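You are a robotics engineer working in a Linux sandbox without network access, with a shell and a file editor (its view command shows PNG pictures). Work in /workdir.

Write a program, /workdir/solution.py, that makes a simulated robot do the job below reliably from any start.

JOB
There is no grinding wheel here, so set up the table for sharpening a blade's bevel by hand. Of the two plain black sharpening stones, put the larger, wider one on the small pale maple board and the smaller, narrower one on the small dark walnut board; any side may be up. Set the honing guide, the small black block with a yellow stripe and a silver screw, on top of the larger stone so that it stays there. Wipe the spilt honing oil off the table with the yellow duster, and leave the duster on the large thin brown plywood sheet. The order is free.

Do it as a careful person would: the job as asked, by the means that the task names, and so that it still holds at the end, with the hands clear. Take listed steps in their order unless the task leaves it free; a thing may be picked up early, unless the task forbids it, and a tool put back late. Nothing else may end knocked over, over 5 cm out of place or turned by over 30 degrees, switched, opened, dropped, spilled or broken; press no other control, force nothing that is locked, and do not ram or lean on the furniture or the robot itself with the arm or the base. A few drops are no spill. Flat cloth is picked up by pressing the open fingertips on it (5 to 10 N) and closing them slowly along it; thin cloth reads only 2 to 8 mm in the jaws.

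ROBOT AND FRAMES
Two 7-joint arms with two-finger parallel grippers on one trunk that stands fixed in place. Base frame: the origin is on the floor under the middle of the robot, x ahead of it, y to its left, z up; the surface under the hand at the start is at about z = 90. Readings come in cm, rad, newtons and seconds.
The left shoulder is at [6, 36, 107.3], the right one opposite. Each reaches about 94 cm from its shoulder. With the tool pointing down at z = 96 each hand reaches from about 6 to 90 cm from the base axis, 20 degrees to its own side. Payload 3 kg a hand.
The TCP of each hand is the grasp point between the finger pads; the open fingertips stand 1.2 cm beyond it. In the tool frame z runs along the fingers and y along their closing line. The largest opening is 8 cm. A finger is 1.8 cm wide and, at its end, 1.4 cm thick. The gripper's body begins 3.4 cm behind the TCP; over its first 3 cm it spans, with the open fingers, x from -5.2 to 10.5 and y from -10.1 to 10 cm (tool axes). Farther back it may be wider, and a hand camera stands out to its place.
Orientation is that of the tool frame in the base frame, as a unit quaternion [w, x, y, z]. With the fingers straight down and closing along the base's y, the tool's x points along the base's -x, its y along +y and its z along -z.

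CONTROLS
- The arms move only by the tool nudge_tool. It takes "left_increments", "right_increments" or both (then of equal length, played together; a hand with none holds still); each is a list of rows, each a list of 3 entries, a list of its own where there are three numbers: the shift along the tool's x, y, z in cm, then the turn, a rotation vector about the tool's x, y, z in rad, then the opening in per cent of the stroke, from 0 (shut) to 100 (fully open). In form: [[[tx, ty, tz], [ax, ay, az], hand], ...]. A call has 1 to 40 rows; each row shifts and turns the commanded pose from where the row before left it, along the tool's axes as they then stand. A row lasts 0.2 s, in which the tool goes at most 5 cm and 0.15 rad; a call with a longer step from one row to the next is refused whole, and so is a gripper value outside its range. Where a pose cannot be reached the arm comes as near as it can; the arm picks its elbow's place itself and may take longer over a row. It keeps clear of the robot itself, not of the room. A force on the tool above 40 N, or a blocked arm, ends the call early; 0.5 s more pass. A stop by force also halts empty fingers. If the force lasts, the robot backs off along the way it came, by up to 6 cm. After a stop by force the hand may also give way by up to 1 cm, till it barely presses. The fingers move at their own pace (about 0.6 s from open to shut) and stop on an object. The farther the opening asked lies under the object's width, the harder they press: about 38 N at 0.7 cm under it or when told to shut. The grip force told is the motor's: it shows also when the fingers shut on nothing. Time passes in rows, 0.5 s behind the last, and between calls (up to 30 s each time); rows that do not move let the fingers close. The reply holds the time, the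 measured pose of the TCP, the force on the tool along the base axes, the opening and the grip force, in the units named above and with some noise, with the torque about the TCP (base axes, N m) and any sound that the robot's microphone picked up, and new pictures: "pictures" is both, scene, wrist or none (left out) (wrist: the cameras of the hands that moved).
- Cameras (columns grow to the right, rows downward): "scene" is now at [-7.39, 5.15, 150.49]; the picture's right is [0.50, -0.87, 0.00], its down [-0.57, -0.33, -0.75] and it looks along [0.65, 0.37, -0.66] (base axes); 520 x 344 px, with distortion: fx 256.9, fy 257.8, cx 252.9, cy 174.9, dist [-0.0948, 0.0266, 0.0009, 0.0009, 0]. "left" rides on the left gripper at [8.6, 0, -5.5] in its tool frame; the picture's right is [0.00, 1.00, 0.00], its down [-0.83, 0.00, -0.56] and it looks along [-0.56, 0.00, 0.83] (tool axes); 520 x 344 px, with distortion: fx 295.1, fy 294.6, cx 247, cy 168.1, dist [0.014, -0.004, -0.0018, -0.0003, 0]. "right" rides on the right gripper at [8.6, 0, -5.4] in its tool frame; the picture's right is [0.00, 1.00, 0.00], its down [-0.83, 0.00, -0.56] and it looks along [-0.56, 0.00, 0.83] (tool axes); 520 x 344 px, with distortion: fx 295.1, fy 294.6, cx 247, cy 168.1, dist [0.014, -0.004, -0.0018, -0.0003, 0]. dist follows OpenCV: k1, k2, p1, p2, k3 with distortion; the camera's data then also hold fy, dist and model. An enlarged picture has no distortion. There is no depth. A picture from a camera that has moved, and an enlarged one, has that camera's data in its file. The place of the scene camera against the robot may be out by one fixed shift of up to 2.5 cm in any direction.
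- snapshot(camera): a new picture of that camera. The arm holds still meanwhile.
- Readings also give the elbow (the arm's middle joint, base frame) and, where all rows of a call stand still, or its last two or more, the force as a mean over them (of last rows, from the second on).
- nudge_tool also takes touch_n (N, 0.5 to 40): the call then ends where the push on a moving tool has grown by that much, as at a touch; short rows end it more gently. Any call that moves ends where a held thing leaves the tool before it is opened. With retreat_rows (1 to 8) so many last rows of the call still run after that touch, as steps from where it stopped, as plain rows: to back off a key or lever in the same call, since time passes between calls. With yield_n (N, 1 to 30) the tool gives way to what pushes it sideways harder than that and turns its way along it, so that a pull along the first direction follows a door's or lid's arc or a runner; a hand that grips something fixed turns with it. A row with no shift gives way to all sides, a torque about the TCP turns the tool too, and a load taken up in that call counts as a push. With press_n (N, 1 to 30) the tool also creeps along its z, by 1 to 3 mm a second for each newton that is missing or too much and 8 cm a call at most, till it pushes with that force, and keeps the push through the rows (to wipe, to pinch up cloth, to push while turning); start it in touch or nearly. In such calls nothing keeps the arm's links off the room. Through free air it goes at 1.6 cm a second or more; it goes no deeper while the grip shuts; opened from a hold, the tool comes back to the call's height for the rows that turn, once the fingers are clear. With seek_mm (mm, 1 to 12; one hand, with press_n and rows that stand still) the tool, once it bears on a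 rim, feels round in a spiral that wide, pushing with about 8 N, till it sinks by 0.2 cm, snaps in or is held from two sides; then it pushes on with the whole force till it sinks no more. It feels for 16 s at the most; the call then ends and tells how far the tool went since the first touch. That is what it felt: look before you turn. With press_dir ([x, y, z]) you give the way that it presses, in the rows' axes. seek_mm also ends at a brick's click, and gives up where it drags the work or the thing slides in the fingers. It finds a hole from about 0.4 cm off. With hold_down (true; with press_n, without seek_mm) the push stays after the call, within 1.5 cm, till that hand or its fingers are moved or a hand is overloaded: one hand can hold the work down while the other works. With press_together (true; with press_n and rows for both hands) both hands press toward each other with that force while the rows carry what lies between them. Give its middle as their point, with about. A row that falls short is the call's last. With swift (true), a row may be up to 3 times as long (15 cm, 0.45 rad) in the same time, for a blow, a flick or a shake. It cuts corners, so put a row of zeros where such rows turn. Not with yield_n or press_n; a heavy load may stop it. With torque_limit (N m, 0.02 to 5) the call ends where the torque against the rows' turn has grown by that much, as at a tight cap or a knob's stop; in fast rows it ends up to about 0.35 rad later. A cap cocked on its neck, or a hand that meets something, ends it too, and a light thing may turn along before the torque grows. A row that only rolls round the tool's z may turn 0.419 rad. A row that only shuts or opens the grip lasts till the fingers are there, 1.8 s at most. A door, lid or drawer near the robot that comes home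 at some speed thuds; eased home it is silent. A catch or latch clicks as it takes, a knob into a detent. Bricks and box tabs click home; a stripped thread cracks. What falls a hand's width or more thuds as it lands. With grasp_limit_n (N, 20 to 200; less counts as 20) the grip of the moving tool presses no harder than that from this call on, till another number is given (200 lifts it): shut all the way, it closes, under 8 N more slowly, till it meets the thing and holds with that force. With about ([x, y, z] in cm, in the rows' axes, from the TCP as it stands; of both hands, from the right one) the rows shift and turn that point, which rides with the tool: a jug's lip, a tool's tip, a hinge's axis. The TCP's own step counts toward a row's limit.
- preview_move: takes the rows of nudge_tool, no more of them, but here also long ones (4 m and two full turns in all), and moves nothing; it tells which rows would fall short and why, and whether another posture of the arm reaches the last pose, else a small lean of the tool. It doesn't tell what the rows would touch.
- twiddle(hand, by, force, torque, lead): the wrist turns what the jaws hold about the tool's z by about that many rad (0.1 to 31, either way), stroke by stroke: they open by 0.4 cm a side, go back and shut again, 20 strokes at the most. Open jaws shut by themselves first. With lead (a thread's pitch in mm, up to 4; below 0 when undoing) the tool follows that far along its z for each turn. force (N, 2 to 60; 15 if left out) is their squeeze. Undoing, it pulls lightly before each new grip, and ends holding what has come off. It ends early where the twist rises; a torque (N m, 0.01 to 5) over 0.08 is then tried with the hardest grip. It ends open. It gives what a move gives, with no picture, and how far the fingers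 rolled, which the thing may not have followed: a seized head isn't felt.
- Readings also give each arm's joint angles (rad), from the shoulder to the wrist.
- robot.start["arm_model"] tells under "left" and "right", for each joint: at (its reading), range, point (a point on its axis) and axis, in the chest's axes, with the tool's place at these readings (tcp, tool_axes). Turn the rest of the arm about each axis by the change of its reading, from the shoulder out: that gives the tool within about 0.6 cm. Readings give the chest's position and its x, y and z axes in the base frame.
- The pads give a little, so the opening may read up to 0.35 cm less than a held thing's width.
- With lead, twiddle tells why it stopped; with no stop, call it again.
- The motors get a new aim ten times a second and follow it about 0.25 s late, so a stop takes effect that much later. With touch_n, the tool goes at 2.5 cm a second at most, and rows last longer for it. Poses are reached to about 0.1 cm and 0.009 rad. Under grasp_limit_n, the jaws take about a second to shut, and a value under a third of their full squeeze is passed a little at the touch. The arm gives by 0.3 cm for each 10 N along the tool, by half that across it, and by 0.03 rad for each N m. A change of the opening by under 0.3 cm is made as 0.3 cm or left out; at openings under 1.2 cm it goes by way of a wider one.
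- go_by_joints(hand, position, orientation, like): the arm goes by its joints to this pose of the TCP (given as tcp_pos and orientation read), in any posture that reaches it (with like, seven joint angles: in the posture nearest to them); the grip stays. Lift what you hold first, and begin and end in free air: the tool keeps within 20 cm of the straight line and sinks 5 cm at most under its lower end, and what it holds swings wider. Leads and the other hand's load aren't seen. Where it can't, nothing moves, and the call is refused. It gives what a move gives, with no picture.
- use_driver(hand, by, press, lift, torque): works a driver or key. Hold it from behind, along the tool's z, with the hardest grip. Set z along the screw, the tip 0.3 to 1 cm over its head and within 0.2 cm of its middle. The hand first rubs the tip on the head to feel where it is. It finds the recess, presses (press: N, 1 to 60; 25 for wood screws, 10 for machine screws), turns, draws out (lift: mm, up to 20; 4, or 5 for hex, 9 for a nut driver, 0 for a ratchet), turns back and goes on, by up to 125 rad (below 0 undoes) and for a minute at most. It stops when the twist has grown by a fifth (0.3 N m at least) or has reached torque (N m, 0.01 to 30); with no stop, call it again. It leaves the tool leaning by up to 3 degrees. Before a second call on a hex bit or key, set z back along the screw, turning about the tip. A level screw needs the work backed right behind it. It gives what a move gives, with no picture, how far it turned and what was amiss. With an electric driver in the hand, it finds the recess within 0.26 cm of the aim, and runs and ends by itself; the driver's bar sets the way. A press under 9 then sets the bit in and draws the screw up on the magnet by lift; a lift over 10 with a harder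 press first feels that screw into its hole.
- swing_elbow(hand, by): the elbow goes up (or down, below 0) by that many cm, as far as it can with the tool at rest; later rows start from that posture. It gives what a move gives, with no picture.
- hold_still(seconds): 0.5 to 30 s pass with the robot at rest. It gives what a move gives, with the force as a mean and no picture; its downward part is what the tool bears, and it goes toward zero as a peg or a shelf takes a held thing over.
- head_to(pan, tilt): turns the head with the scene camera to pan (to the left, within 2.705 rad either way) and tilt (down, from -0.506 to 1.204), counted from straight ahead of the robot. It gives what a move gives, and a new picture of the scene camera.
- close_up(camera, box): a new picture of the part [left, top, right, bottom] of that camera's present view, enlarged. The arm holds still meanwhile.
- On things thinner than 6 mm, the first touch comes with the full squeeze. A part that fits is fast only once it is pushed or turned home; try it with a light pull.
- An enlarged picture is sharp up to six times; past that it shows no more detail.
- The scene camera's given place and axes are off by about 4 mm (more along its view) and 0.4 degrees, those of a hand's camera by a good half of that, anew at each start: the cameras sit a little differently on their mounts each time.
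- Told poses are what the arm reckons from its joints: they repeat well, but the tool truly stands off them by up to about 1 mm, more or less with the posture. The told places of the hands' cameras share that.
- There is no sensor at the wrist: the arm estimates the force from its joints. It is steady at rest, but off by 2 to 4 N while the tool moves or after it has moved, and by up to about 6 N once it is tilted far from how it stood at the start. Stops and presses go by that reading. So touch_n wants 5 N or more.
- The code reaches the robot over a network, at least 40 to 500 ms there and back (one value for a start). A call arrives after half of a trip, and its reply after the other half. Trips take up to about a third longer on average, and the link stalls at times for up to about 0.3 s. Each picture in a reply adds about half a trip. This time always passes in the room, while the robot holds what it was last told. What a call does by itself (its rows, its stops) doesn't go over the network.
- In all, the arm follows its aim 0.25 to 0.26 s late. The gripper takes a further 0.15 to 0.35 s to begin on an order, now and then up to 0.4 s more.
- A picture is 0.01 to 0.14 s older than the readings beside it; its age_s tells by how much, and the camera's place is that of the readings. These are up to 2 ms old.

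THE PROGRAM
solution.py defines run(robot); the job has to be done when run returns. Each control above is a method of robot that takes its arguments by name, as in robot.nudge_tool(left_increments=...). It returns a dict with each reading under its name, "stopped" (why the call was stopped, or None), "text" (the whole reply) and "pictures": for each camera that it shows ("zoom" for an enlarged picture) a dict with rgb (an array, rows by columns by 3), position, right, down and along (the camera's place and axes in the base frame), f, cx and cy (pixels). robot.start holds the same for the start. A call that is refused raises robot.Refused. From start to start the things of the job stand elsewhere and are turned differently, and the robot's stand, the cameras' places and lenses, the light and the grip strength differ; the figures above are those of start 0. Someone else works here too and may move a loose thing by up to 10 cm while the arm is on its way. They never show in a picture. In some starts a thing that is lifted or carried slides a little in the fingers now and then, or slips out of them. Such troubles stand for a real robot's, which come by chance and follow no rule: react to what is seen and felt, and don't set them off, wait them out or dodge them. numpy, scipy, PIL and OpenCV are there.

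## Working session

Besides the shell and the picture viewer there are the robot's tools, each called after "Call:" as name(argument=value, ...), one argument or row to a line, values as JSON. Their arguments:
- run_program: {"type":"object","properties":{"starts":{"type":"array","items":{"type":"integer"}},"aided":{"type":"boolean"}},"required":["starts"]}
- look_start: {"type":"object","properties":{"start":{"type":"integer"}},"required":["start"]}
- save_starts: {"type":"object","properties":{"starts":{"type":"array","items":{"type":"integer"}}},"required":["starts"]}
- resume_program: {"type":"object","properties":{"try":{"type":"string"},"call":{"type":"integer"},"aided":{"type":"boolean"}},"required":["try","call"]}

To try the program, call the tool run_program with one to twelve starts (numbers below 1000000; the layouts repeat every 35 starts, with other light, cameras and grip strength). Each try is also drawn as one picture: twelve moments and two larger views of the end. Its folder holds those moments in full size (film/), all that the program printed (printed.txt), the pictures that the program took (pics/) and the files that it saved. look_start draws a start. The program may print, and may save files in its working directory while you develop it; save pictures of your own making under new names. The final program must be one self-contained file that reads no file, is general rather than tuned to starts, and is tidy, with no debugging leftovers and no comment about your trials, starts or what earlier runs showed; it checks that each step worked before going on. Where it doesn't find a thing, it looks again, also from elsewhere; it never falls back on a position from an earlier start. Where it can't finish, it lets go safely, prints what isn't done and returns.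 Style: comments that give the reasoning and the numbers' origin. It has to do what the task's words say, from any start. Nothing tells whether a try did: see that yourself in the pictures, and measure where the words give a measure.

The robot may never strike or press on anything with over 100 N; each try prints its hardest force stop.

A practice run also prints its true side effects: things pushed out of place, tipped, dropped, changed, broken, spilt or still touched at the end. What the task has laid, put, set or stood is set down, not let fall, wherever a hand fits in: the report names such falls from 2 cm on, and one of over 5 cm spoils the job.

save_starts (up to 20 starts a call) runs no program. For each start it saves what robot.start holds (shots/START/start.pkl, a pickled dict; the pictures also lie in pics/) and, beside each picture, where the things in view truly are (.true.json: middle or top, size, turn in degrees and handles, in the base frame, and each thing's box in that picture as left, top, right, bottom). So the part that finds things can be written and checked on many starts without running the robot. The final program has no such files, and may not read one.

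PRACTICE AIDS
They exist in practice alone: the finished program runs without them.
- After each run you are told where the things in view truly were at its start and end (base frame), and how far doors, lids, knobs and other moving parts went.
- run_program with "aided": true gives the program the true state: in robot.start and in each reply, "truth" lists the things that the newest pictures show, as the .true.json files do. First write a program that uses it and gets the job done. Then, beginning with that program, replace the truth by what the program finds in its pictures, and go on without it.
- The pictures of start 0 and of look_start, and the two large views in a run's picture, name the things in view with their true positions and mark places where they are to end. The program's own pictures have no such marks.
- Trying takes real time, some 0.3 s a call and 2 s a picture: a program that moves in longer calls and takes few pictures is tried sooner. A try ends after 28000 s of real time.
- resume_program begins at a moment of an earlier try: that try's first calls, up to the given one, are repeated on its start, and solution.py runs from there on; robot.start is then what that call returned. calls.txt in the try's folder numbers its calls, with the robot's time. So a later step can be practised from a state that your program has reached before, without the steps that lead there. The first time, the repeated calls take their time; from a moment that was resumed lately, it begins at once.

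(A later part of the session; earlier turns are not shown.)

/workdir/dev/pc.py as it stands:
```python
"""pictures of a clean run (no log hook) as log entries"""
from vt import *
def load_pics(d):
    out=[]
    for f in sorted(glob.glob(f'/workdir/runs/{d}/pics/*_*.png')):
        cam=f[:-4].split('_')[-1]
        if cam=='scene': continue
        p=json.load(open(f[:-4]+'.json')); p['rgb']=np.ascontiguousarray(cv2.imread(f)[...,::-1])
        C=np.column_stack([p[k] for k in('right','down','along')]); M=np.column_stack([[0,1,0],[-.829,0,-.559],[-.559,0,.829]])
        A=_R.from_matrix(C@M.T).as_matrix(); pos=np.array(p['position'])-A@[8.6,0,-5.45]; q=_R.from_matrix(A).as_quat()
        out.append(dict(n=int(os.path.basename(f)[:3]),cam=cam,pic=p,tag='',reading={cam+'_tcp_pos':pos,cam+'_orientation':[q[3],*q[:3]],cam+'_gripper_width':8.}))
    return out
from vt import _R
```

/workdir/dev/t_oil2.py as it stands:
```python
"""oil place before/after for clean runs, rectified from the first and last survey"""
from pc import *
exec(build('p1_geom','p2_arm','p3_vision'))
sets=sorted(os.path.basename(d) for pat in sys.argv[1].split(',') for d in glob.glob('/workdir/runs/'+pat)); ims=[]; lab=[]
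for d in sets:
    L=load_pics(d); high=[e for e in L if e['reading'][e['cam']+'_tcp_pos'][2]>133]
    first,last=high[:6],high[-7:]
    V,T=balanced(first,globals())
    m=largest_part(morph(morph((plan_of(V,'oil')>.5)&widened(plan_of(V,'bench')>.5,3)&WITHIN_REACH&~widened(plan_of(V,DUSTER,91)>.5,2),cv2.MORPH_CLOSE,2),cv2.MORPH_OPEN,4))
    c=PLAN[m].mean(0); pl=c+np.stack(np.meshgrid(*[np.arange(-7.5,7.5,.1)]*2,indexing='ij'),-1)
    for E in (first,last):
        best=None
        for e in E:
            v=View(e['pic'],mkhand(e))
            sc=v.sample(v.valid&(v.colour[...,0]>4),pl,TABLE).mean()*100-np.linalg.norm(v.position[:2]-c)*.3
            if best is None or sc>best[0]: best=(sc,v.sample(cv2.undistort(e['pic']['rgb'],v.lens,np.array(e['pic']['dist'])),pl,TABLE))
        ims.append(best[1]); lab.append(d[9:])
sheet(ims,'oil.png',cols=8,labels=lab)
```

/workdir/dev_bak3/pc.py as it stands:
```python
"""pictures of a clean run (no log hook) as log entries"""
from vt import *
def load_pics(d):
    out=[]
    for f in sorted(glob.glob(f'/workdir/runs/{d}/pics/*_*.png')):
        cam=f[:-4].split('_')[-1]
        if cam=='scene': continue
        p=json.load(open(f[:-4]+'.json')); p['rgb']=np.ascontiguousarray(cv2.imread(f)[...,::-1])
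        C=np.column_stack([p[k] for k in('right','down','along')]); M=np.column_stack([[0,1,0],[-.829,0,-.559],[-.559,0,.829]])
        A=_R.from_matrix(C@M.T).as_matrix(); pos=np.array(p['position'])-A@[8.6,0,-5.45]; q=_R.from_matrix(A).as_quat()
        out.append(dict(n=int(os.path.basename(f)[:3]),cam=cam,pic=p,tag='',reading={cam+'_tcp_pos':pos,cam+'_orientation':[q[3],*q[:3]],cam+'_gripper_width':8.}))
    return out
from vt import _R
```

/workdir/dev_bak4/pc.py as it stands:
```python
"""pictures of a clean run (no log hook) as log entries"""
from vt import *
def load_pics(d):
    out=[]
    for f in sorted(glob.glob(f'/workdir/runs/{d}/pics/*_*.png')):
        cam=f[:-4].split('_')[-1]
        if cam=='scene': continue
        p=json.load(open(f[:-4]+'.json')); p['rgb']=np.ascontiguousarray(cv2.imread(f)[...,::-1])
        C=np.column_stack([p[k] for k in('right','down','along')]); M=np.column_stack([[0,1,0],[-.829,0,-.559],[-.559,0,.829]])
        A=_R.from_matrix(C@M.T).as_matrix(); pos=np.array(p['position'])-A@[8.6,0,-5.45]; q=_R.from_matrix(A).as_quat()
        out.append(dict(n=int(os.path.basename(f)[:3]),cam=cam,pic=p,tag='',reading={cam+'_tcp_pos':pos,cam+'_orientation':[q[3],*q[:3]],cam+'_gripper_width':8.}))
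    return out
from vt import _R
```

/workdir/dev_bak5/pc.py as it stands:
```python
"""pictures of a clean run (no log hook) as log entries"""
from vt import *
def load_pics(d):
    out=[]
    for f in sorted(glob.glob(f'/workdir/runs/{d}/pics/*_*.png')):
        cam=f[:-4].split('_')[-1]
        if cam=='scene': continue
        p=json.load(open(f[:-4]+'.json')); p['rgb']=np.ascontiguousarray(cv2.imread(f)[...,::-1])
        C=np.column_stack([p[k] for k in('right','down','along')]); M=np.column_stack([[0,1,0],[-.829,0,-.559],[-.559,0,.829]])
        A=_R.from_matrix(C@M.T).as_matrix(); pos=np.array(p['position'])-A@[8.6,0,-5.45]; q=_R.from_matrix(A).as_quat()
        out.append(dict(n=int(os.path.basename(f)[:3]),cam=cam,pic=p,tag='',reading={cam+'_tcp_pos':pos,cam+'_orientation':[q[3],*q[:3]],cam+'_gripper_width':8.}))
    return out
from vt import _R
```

Call:
run_program(
  starts=[147,148,149,150,151,152,153,154,155,156,157,158],
)

```text
start 147: the program ran to its end; ended at 303 s after 139 calls; force stops 0; side effects: none; picture: runs/023_start147/film.png
truly, at the start (base frame, cm): sharpening stone middle [42.9, 34.8, 95.4], turned 155.0 degrees; figured maple sample middle [64.6, 31.2, 90.9], turned 91.0 degrees; sharpening stone middle [50.4, 33.2, 95.2], turned 107.0 degrees; walnut cover plate middle [61.4, 45.8, 90.6], turned 52.0 degrees; honing guide middle [43.7, 19.2, 92.2], turned -174.0 degrees; yellow duster middle [57.2, 70.0, 90.4], its own corners [[44.1, 79.3, 90.6], [47.6, 58.0, 90.5], [69.7, 61.3, 90.5], [67.0, 82.0, 90.6]], 96% lying open; thin plywood offcut middle [62.0, 8.0, 90.3], turned 0.0 degrees
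truly, at the end (base frame, cm): sharpening stone middle [64.6, 31.1, 97.2], turned 150.0 degrees; figured maple sample middle [64.6, 31.2, 90.9], turned 91.0 degrees; sharpening stone middle [61.3, 45.8, 96.4], turned 97.0 degrees; walnut cover plate middle [61.4, 45.8, 90.6], turned 52.0 degrees; honing guide middle [64.5, 31.0, 104.8], turned -28.0 degrees; yellow duster middle [62.0, 8.6, 92.6], its own corners [[61.8, 4.6, 90.9], [66.5, 17.0, 91.4], [57.5, 15.1, 91.1], [63.5, 0.9, 91.3]], 32% lying open; thin plywood offcut middle [62.0, 8.0, 90.3], turned 0.0 degrees
truly, parts that move: bevel tongue turns from 0 (shut) to 175 (open) degrees: 9 at the start, 9 to 9 on the way, 9 at the end; bevel locking knob turns from 0 (shut) to 120 (open) degrees: 0 at the start, 0 to 0 on the way, 0 at the end

start 148: the program ran to its end; ended at 373 s after 183 calls; force stops 0; side effects: none; picture: runs/023_start148/film.png
truly, at the start (base frame, cm): sharpening stone middle [45.8, 34.8, 95.4], turned -54.0 degrees; figured maple sample middle [57.1, 32.4, 90.9], turned -170.0 degrees; sharpening stone middle [33.0, 30.7, 95.2], turned -72.0 degrees; walnut cover plate middle [60.2, 50.7, 90.6], turned -151.0 degrees; honing guide middle [36.9, 10.6, 92.2], turned 51.0 degrees; yellow duster middle [52.2, 70.0, 90.4], its own corners [[39.1, 79.3, 90.6], [42.6, 58.0, 90.5], [64.7, 61.3, 90.5], [62.0, 82.0, 90.6]], 96% lying open; thin plywood offcut middle [57.0, 8.0, 90.3], turned 0.0 degrees
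truly, at the end (base frame, cm): sharpening stone middle [56.9, 32.2, 97.2], turned -65.0 degrees; figured maple sample middle [57.1, 32.4, 90.9], turned -170.0 degrees; sharpening stone middle [59.4, 50.3, 96.4], turned -73.0 degrees; walnut cover plate middle [60.2, 50.7, 90.6], turned -151.0 degrees; honing guide middle [57.2, 31.5, 103.9], turned 26.0 degrees; yellow duster middle [57.1, 7.2, 92.5], its own corners [[52.9, 2.5, 90.9], [58.5, -0.4, 91.3], [60.7, 13.0, 90.9], [58.4, 10.2, 90.9]], 32% lying open; thin plywood offcut middle [57.0, 8.0, 90.3], turned 0.0 degrees
truly, parts that move: bevel tongue turns from 0 (shut) to 175 (open) degrees: 9 at the start, 9 to 9 on the way, 9 at the end; bevel locking knob turns from 0 (shut) to 120 (open) degrees: 0 at the start, 0 to 0 on the way, 0 at the end
Trouble: the left hand stopped in row 6 (left hand): the held thing left the tool; the commanded pose is now the measured one.

start 149: the program ran to its end; ended at 295 s after 136 calls; force stops 0; side effects: none; picture: runs/023_start149/film.png
truly, at the start (base frame, cm): sharpening stone middle [42.3, -7.6, 95.4], turned -84.0 degrees; figured maple sample middle [72.1, -4.2, 90.9], turned -135.0 degrees; sharpening stone middle [56.4, 1.2, 95.2], turned 130.0 degrees; walnut cover plate middle [83.0, 6.4, 90.6], turned 78.0 degrees; honing guide middle [51.5, 13.4, 92.2], turned 72.0 degrees; yellow duster middle [93.5, 26.8, 90.4], its own corners [[90.8, 42.6, 90.6], [78.2, 25.1, 90.5], [96.1, 11.7, 90.5], [108.9, 28.3, 90.6]], 96% lying open; thin plywood offcut middle [53.0, -20.5, 90.3], turned -45.0 degrees; guitar drawing middle [87.9, -33.2, 90.1], its own corners [[115.2, 25.0, 91.8], [33.7, -61.4, 97.0], [61.0, -90.5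, 91.9], [144.7, -4.1, 92.2]], 100% lying open
truly, at the end (base frame, cm): sharpening stone middle [72.1, -4.2, 97.2], turned -89.0 degrees; figured maple sample middle [72.1, -4.2, 90.9], turned -135.0 degrees; sharpening stone middle [83.0, 6.5, 96.4], turned 79.0 degrees; walnut cover plate middle [83.0, 6.4, 90.6], turned 78.0 degrees; honing guide middle [71.8, -4.1, 104.8], turned 92.0 degrees; yellow duster middle [51.2, -21.4, 92.7], its own corners [[48.6, -18.0, 90.9], [41.5, -21.9, 91.0], [46.1, -24.8, 90.9], [57.7, -15.0, 90.9]], 28% lying open; thin plywood offcut middle [53.0, -20.5, 90.3], turned -45.0 degrees
truly, parts that move: bevel tongue turns from 0 (shut) to 175 (open) degrees: 9 at the start, 9 to 9 on the way, 9 at the end

start 150: the program ran to its end; ended at 331 s after 141 calls; force stops 0; side effects: none; picture: runs/023_start150/film.png
truly, at the start (base frame, cm): sharpening stone middle [61.9, 9.9, 95.4], turned 174.0 degrees; figured maple sample middle [73.0, -2.5, 90.9], turned -110.0 degrees; sharpening stone middle [68.1, 12.1, 95.2], turned -133.0 degrees; walnut cover plate middle [84.6, 8.3, 90.6], turned 33.0 degrees; honing guide middle [42.1, -8.8, 92.2], turned -92.0 degrees; yellow duster middle [93.5, 26.8, 90.4], its own corners [[90.8, 42.6, 90.6], [78.2, 25.1, 90.5], [96.1, 11.7, 90.5], [108.9, 28.3, 90.6]], 96% lying open; thin plywood offcut middle [53.0, -20.5, 90.3], turned -45.0 degrees; guitar drawing middle [87.9, -33.2, 90.1], its own corners [[115.2, 25.0, 91.8], [33.7, -61.4, 97.0], [61.0, -90.5, 91.9], [144.7, -4.1, 92.2]], 100% lying open; laminated neck blank middle [90.9, -38.9, 92.7], turned -132.0 degrees
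truly, at the end (base frame, cm): sharpening stone middle [73.0, -2.0, 97.2], turned -170.0 degrees; figured maple sample middle [73.0, -2.5, 90.9], turned -110.0 degrees; sharpening stone middle [84.8, 7.8, 96.4], turned -133.0 degrees; walnut cover plate middle [84.6, 8.3, 90.6], turned 33.0 degrees; honing guide middle [73.0, -1.9, 104.8], turned 9.0 degrees; yellow duster middle [51.4, -18.7, 92.8], its own corners [[51.1, -16.0, 91.4], [41.8, -16.0, 91.0], [46.5, -24.1, 91.0], [56.3, -15.1, 91.1]], 31% lying open; thin plywood offcut middle [53.0, -20.5, 90.3], turned -45.0 degrees
truly, parts that move: bevel tongue turns from 0 (shut) to 175 (open) degrees: 9 at the start, 9 to 9 on the way, 9 at the end; bevel locking knob turns from 0 (shut) to 120 (open) degrees: 0 at the start, 0 to 0 on the way, 0 at the end

start 151: the program ran to its end; ended at 290 s after 136 calls; force stops 0; side effects: none; picture: runs/023_start151/film.png
truly, at the start (base frame, cm): sharpening stone middle [39.3, -3.7, 95.4], turned 146.0 degrees; figured maple sample middle [66.0, -1.1, 90.9], turned -114.0 degrees; sharpening stone middle [58.6, 18.6, 95.2], turned 103.0 degrees; walnut cover plate middle [85.8, 7.1, 90.6], turned 63.0 degrees; honing guide middle [38.0, -11.8, 92.2], turned -23.0 degrees; yellow duster middle [93.5, 26.7, 90.4], its own corners [[90.8, 42.6, 90.6], [78.2, 25.1, 90.5], [96.1, 11.7, 90.5], [108.9, 28.3, 90.6]], 96% lying open; thin plywood offcut middle [53.0, -20.5, 90.3], turned -45.0 degrees; guitar drawing middle [87.8, -33.2, 90.1], its own corners [[115.2, 25.0, 91.8], [33.7, -61.4, 97.0], [61.0, -90.5, 91.9], [144.7, -4.1, 92.2]], 100% lying open; laminated neck blank middle [90.9, -39.0, 92.7], turned -132.0 degrees
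truly, at the end (base frame, cm): sharpening stone middle [66.0, -1.1, 97.2], turned 142.0 degrees; figured maple sample middle [66.0, -1.1, 90.9], turned -114.0 degrees; sharpening stone middle [86.1, 7.2, 96.4], turned 73.0 degrees; walnut cover plate middle [85.8, 7.1, 90.6], turned 63.0 degrees; honing guide middle [65.7, -1.1, 104.8], turned -38.0 degrees; yellow duster middle [51.4, -21.9, 92.4], its own corners [[49.5, -13.2, 91.3], [45.2, -31.0, 91.1], [50.2, -24.5, 90.9], [56.3, -19.7, 90.9]], 39% lying open; thin plywood offcut middle [53.0, -20.5, 90.3], turned -45.0 degrees
truly, parts that move: bevel tongue turns from 0 (shut) to 175 (open) degrees: 9 at the start, 9 to 9 on the way, 9 at the end; bevel locking knob turns from 0 (shut) to 120 (open) degrees: 0 at the start, 0 to 0 on the way, 0 at the end

start 152: the program ran to its end; ended at 277 s after 138 calls; force stops 0; side effects: none; picture: runs/023_start152/film.png
truly, at the start (base frame, cm): sharpening stone middle [46.4, 38.1, 95.4], turned -31.0 degrees; figured maple sample middle [36.5, 45.3, 90.9], turned 178.0 degrees; sharpening stone middle [36.9, 61.7, 95.2], turned 82.0 degrees; walnut cover plate middle [53.3, 53.1, 90.6], turned -7.0 degrees; honing guide middle [29.9, 14.9, 92.2], turned 35.0 degrees; yellow duster middle [42.2, 80.0, 90.4], its own corners [[29.1, 89.3, 90.6], [32.6, 68.0, 90.5], [54.7, 71.3, 90.5], [52.0, 92.0, 90.6]], 96% lying open; thin plywood offcut middle [47.0, 18.0, 90.3], turned 0.0 degrees
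truly, at the end (base frame, cm): sharpening stone middle [36.3, 45.4, 97.2], turned 14.0 degrees; figured maple sample middle [36.5, 45.3, 90.9], turned 178.0 degrees; sharpening stone middle [52.5, 53.2, 96.4], turned 83.0 degrees; walnut cover plate middle [53.3, 53.1, 90.6], turned -7.0 degrees; honing guide middle [36.2, 45.4, 104.8], turned 14.0 degrees; yellow duster middle [47.4, 18.4, 92.7], its own corners [[50.5, 27.0, 90.9], [42.6, 22.5, 91.0], [40.5, 10.8, 90.9], [47.4, 20.1, 90.9]], 28% lying open; thin plywood offcut middle [47.0, 18.0, 90.3], turned 0.0 degrees

start 153: the program ran to its end; ended at 294 s after 129 calls; force stops 0; side effects: none; picture: runs/023_start153/film.png
truly, at the start (base frame, cm): sharpening stone middle [63.6, -0.4, 95.4], turned -43.0 degrees; figured maple sample middle [69.8, -23.8, 90.9], turned 73.0 degrees; sharpening stone middle [59.1, -15.1, 95.2], turned -167.0 degrees; walnut cover plate middle [80.0, -11.3, 90.6], turned -127.0 degrees; honing guide middle [46.1, -20.9, 92.2], turned 167.0 degrees; yellow duster middle [93.5, 5.5, 90.4], its own corners [[90.8, 21.4, 90.6], [78.2, 3.8, 90.5], [96.1, -9.5, 90.5], [108.9, 7.1, 90.6]], 96% lying open; thin plywood offcut middle [53.0, -41.7, 90.3], turned -45.0 degrees
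truly, at the end (base frame, cm): sharpening stone middle [69.5, -23.8, 97.2], turned -46.0 degrees; figured maple sample middle [69.8, -23.8, 90.9], turned 73.0 degrees; sharpening stone middle [80.3, -12.4, 96.4], turned -167.0 degrees; walnut cover plate middle [80.1, -12.4, 90.6], turned -122.0 degrees; honing guide middle [69.6, -23.9, 104.8], turned 137.0 degrees; yellow duster middle [51.1, -42.1, 92.7], its own corners [[46.4, -37.2, 90.9], [42.1, -40.2, 90.9], [49.0, -41.0, 91.1], [54.5, -41.3, 90.8]], 28% lying open; thin plywood offcut middle [53.0, -41.7, 90.3], turned -45.0 degrees
truly, parts that move: bevel tongue turns from 0 (shut) to 175 (open) degrees: 9 at the start, 9 to 9 on the way, 9 at the end

start 154: the program ran to its end; ended at 461 s after 216 calls; force stops 0; side effects: none; picture: runs/023_start154/film.png
truly, at the start (base frame, cm): sharpening stone middle [51.8, 1.6, 95.4], turned 92.0 degrees; figured maple sample middle [77.6, -0.1, 90.9], turned 155.0 degrees; sharpening stone middle [63.8, 12.5, 95.2], turned -107.0 degrees; walnut cover plate middle [88.9, 10.3, 90.6], turned -139.0 degrees; honing guide middle [53.6, 10.3, 92.2], turned -50.0 degrees; yellow duster middle [93.6, 26.9, 90.5], its own corners [[90.7, 42.7, 90.6], [78.8, 24.7, 90.5], [95.8, 12.0, 90.5], [108.9, 28.3, 90.6]], 93% lying open; thin plywood offcut middle [53.9, -18.9, 90.3], turned 138.0 degrees
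truly, at the end (base frame, cm): sharpening stone middle [77.6, -0.1, 97.2], turned -24.0 degrees; figured maple sample middle [77.6, -0.1, 90.9], turned 155.0 degrees; sharpening stone middle [88.3, 10.4, 96.4], turned -19.0 degrees; walnut cover plate middle [88.9, 10.3, 90.6], turned -139.0 degrees; honing guide middle [78.4, 0.1, 103.9], turned 161.0 degrees; yellow duster middle [52.8, -18.5, 92.5], its own corners [[48.4, -16.6, 91.3], [42.5, -16.6, 91.0], [48.8, -17.1, 90.9], [57.6, -14.9, 90.8]], 31% lying open; thin plywood offcut middle [53.9, -18.9, 90.3], turned 138.0 degrees
truly, parts that move: bevel tongue turns from 0 (shut) to 175 (open) degrees: 9 at the start, 9 to 9 on the way, 9 at the end; bevel locking knob turns from 0 (shut) to 120 (open) degrees: 0 at the start, 0 to 0 on the way, 0 at the end
Trouble: the left hand stopped in row 15 (left hand): the held thing left the tool; the commanded pose is now the measured one.

start 155: the program ran to its end; ended at 302 s after 140 calls; force stops 0; side effects: none; picture: runs/023_start155/film.png
truly, at the start (base frame, cm): sharpening stone middle [37.4, -5.7, 95.4], turned 16.0 degrees; figured maple sample middle [72.1, -4.2, 90.9], turned -135.0 degrees; sharpening stone middle [55.1, 14.5, 95.2], turned -89.0 degrees; walnut cover plate middle [84.4, 9.3, 90.6], turned -79.0 degrees; honing guide middle [58.9, 3.6, 92.2], turned 168.0 degrees; yellow duster middle [93.5, 26.7, 90.4], its own corners [[90.8, 42.6, 90.6], [78.2, 25.1, 90.5], [96.1, 11.7, 90.5], [108.9, 28.3, 90.6]], 96% lying open; thin plywood offcut middle [50.1, -18.1, 90.3], turned 135.0 degrees
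truly, at the end (base frame, cm): sharpening stone middle [72.0, -4.2, 97.2], turned 14.0 degrees; figured maple sample middle [72.1, -4.2, 90.9], turned -135.0 degrees; sharpening stone middle [84.5, 9.2, 96.4], turned -106.0 degrees; walnut cover plate middle [84.4, 9.3, 90.6], turned -79.0 degrees; honing guide middle [72.0, -4.2, 104.8], turned -161.0 degrees; yellow duster middle [48.7, -17.6, 92.7], its own corners [[48.3, -14.7, 91.2], [38.9, -15.8, 91.1], [44.1, -21.0, 90.9], [53.2, -13.6, 91.1]], 31% lying open; thin plywood offcut middle [50.1, -18.1, 90.3], turned 135.0 degrees
truly, parts that move: bevel tongue turns from 0 (shut) to 175 (open) degrees: 9 at the start, 9 to 9 on the way, 9 at the end

start 156: the program ran to its end; ended at 378 s after 166 calls; force stops 0; side effects: none; picture: runs/023_start156/film.png
truly, at the start (base frame, cm): sharpening stone middle [60.2, -3.7, 95.4], turned 57.0 degrees; figured maple sample middle [72.1, -25.5, 90.9], turned -135.0 degrees; sharpening stone middle [66.8, -15.3, 95.2], turned 53.0 degrees; walnut cover plate middle [82.9, -6.2, 90.6], turned 40.0 degrees; honing guide middle [48.2, -15.9, 92.2], turned 30.0 degrees; yellow duster middle [93.5, 5.5, 90.4], its own corners [[90.9, 21.3, 90.6], [78.2, 3.9, 90.5], [96.2, -9.5, 90.5], [108.9, 7.0, 90.6]], 95% lying open; thin plywood offcut middle [50.6, -40.7, 90.3], turned -50.0 degrees
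truly, at the end (base frame, cm): sharpening stone middle [72.2, -25.7, 97.2], turned 59.0 degrees; figured maple sample middle [72.1, -25.5, 90.9], turned -135.0 degrees; sharpening stone middle [83.3, -6.3, 96.4], turned 100.0 degrees; walnut cover plate middle [83.1, -6.4, 90.6], turned 42.0 degrees; honing guide middle [72.1, -25.7, 104.8], turned 53.0 degrees; yellow duster middle [51.1, -42.3, 92.6], its own corners [[50.5, -36.0, 90.9], [48.8, -35.9, 90.9], [48.9, -40.8, 90.9], [55.2, -42.2, 90.9]], 28% lying open; thin plywood offcut middle [50.6, -40.7, 90.3], turned -50.0 degrees
truly, parts that move: bevel tongue turns from 0 (shut) to 175 (open) degrees: 9 at the start, 9 to 9 on the way, 9 at the end
Trouble: the right hand stopped in row 6 (right hand): the held thing left the tool; the commanded pose is now the measured one.

start 157: the program ran to its end; ended at 359 s after 167 calls; force stops 0; side effects: none; picture: runs/023_start157/film.png
truly, at the start (base frame, cm): sharpening stone middle [61.2, 2.8, 95.4], turned -25.0 degrees; figured maple sample middle [70.6, -8.2, 90.9], turned 38.0 degrees; sharpening stone middle [50.9, 0.3, 95.2], turned 21.0 degrees; walnut cover plate middle [79.0, 9.7, 90.6], turned -158.0 degrees; honing guide middle [40.0, -1.2, 92.2], turned 122.0 degrees; yellow duster middle [93.5, 26.8, 90.4], its own corners [[90.8, 42.6, 90.6], [78.2, 25.1, 90.5], [96.1, 11.7, 90.5], [108.9, 28.3, 90.6]], 96% lying open; thin plywood offcut middle [53.0, -20.5, 90.3], turned -45.0 degrees
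truly, at the end (base frame, cm): sharpening stone middle [70.5, -8.2, 97.2], turned -23.0 degrees; figured maple sample middle [70.6, -8.2, 90.9], turned 38.0 degrees; sharpening stone middle [79.2, 9.7, 96.4], turned 22.0 degrees; walnut cover plate middle [79.0, 9.7, 90.6], turned -158.0 degrees; honing guide middle [70.4, -8.0, 104.8], turned 158.0 degrees; yellow duster middle [52.3, -21.0, 92.5], its own corners [[42.8, -18.1, 90.9], [49.9, -29.9, 91.2], [49.0, -19.5, 90.9], [57.8, -17.9, 90.9]], 31% lying open; thin plywood offcut middle [53.0, -20.5, 90.3], turned -45.0 degrees
truly, parts that move: bevel tongue turns from 0 (shut) to 175 (open) degrees: 9 at the start, 9 to 9 on the way, 9 at the end; bevel locking knob turns from 0 (shut) to 120 (open) degrees: 0 at the start, 0 to 0 on the way, 0 at the end
Trouble: the right hand stopped in row 5 (right hand): the held thing left the tool; the commanded pose is now the measured one.

start 158: the program ran to its end; ended at 276 s after 129 calls; force stops 0; side effects: none; picture: runs/023_start158/film.png
truly, at the start (base frame, cm): sharpening stone middle [28.2, 14.8, 95.4], turned 135.0 degrees; figured maple sample middle [57.9, 38.4, 90.9], turned -174.0 degrees; sharpening stone middle [28.1, 31.5, 95.2], turned -21.0 degrees; walnut cover plate middle [48.0, 60.0, 90.6], turned 92.0 degrees; honing guide middle [33.8, 36.3, 92.2], turned -107.0 degrees; yellow duster middle [47.2, 75.2, 90.5], its own corners [[34.1, 84.4, 90.6], [37.8, 63.2, 90.8], [59.5, 66.2, 90.5], [57.1, 87.1, 90.6]], 95% lying open; thin plywood offcut middle [50.7, 11.4, 90.3], turned 0.0 degrees
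truly, at the end (base frame, cm): sharpening stone middle [57.8, 38.3, 97.2], turned 142.0 degrees; figured maple sample middle [57.9, 38.4, 90.9], turned -174.0 degrees; sharpening stone middle [48.1, 60.2, 96.4], turned -9.0 degrees; walnut cover plate middle [48.4, 60.0, 90.6], turned 92.0 degrees; honing guide middle [57.9, 38.2, 104.8], turned 141.0 degrees; yellow duster middle [50.0, 11.9, 92.6], its own corners [[46.0, 9.3, 90.9], [53.8, 15.3, 90.9], [53.5, 12.4, 90.9], [45.7, 6.2, 90.8]], 28% lying open; thin plywood offcut middle [50.7, 11.4, 90.3], turned 0.0 degrees
truly, parts that move: bevel tongue turns from 0 (shut) to 175 (open) degrees: 9 at the start, 9 to 9 on the way, 9 at the end; bevel locking knob turns from 0 (shut) to 120 (open) degrees: 0 at the start, 0 to 0 on the way, 0 at the end
```

```bash
cd /workdir/dev && python3 t_oil2.py '023_*'; for d in /workdir/runs/023_*; do echo "== $d"; cat $d/printed.txt; done
```

```text
== /workdir/runs/023_start147
== /workdir/runs/023_start148
Trouble: the left hand stopped in row 6 (left hand): the held thing left the tool; the commanded pose is now the measured one.
== /workdir/runs/023_start149
== /workdir/runs/023_start150
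== /workdir/runs/023_start151
== /workdir/runs/023_start152
== /workdir/runs/023_start153
== /workdir/runs/023_start154
Trouble: the left hand stopped in row 15 (left hand): the held thing left the tool; the commanded pose is now the measured one.
== /workdir/runs/023_start155
== /workdir/runs/023_start156
Trouble: the right hand stopped in row 6 (right hand): the held thing left the tool; the commanded pose is now the measured one.
== /workdir/runs/023_start157
Trouble: the right hand stopped in row 5 (right hand): the held thing left the tool; the commanded pose is now the measured one.
== /workdir/runs/023_start158
```

View /workdir/view/oil.png

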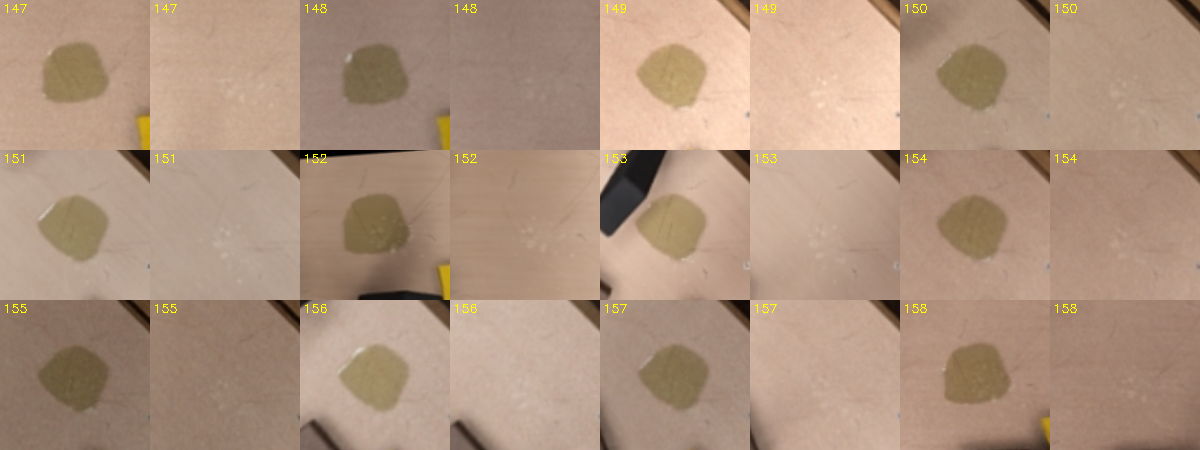

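View /workdir/runs/023_start154/film.png

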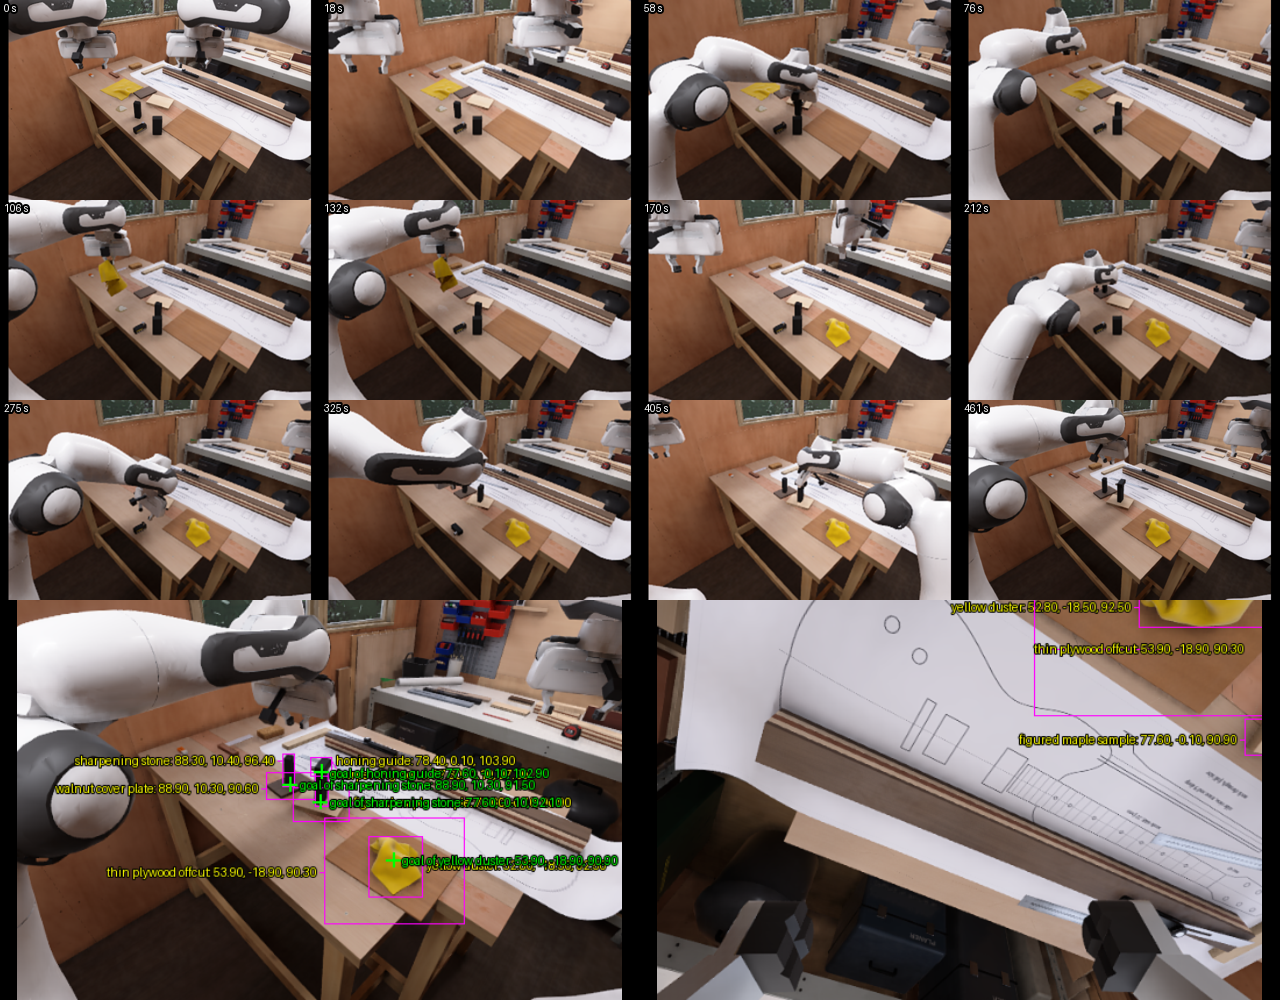

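View /workdir/runs/023_start148/film.png

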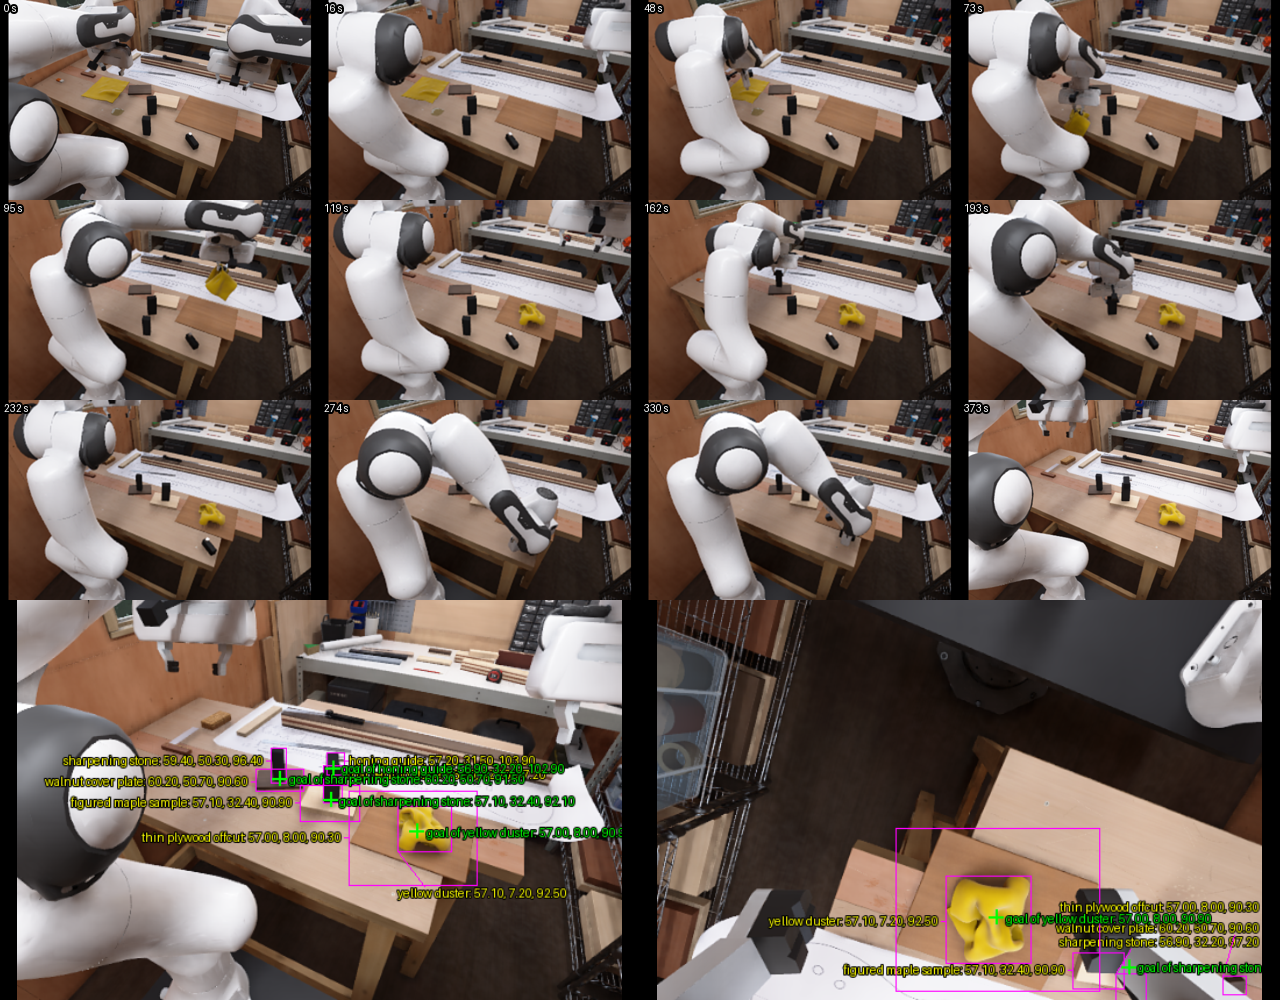

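```bash
cd /workdir/runs; for s in 148 154 156 157; do echo "== $s"; ls 023_start$s | tr '\n' ' '; echo; grep -n -i -B2 -A1 "left the tool" 023_start$s/calls.txt | cut -c1-260; done; head -5 023_start156/calls.txt | cut -c1-200; cd /workdir; python3 -m py_compile solution.py && wc -l solution.py; grep -n -i -E "open\(|pickle|truth|imwrite|np\.load|start [0-9]" solution.py
```

```text
== 148
calls.txt film film.png pics printed.txt solution.py 
== 154
calls.txt film film.png pics printed.txt solution.py 
== 156
calls.txt film film.png pics printed.txt solution.py 
== 157
calls.txt film film.png pics printed.txt solution.py 
1 1.2 s hold_still
2 2.3 s hold_still
3 3.6 s go_by_joints
4 5.5 s go_by_joints
5 5.6 s snapshot
1959 solution.py
```

View /workdir/runs/023_start156/film.png

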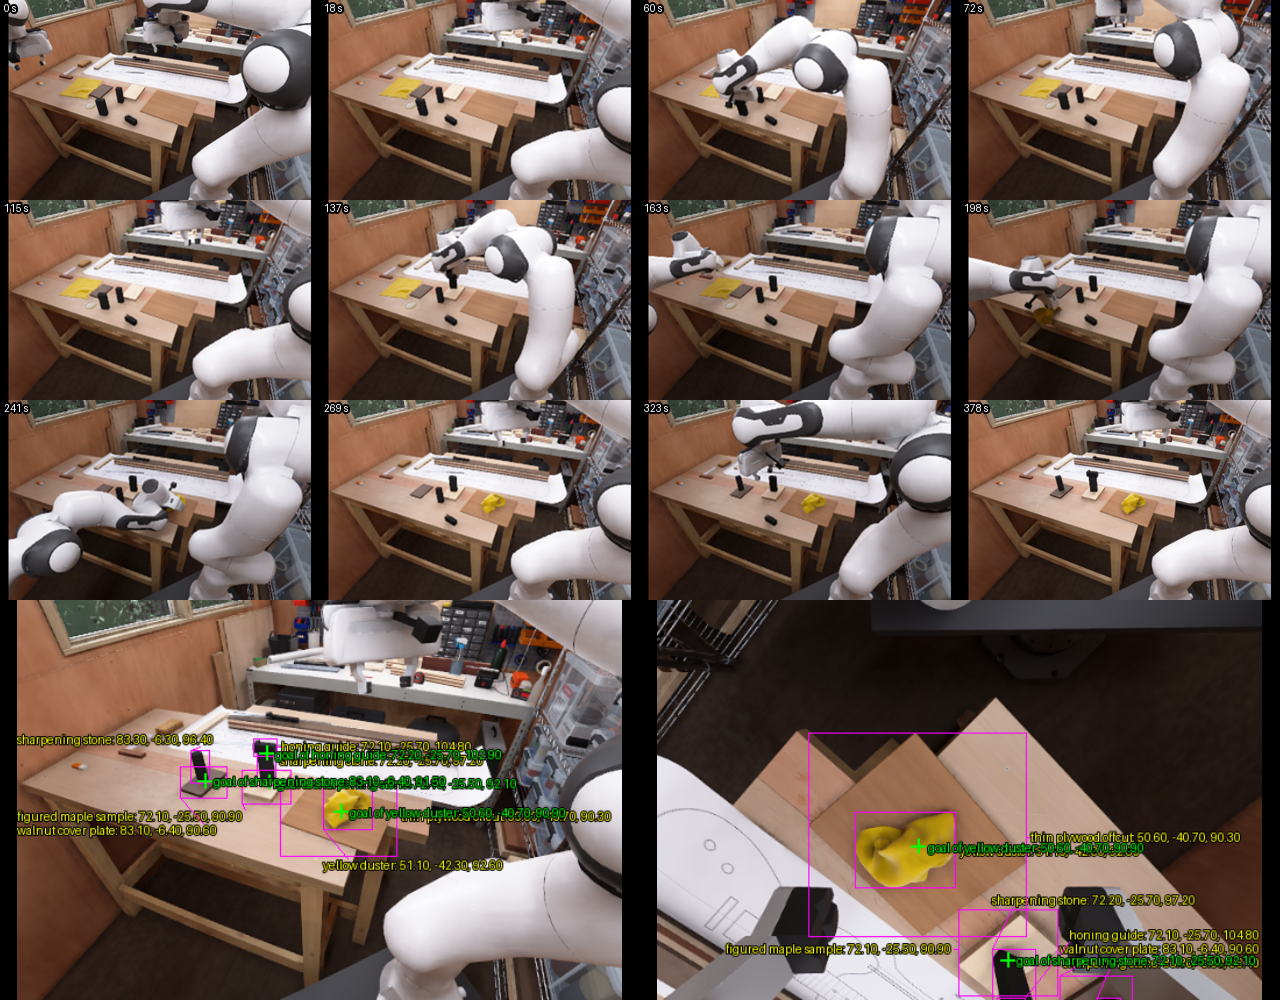

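View /workdir/runs/023_start157/film.png

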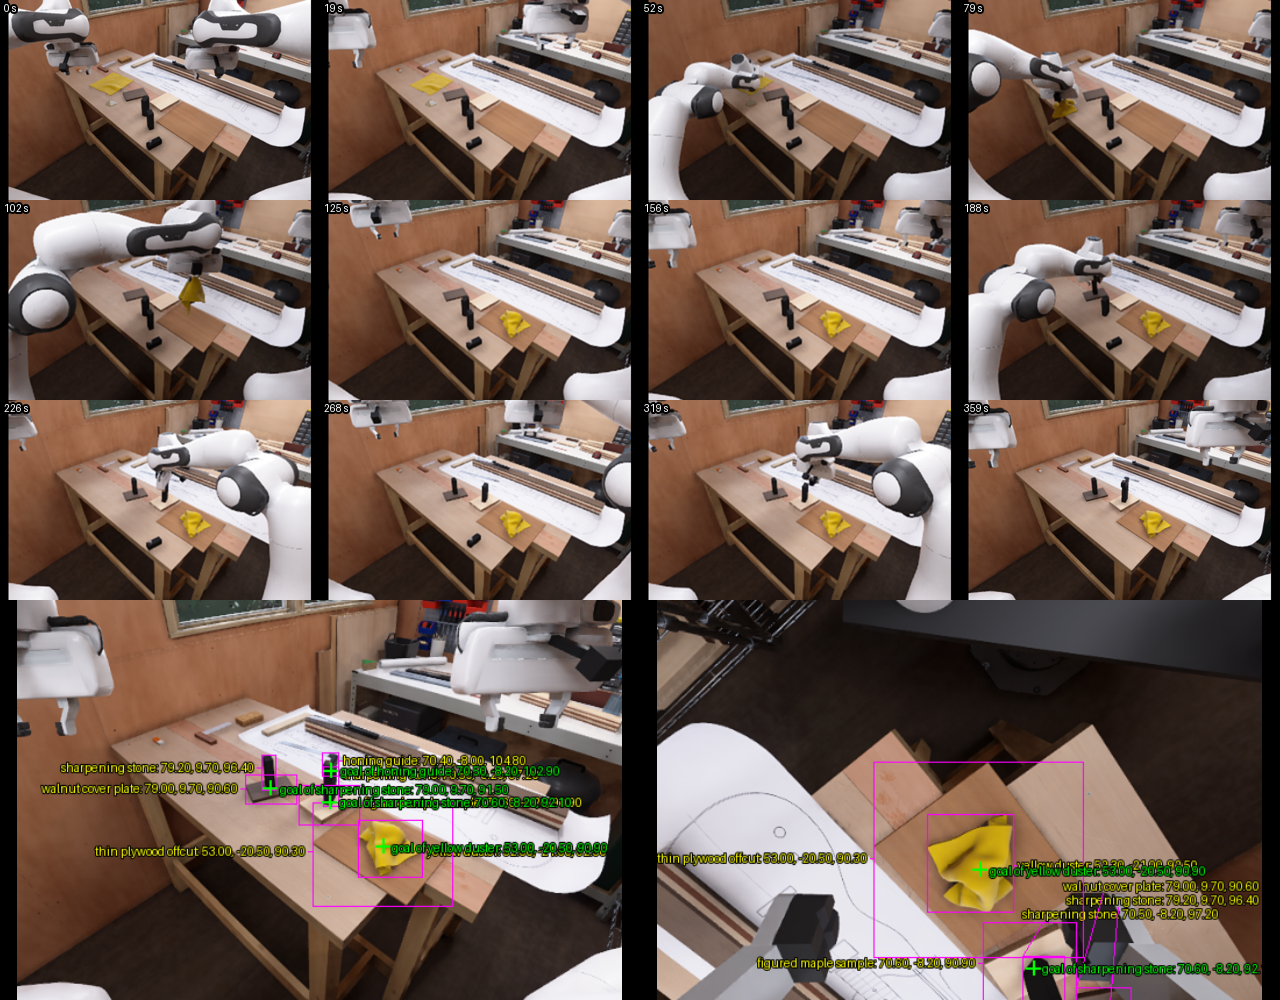

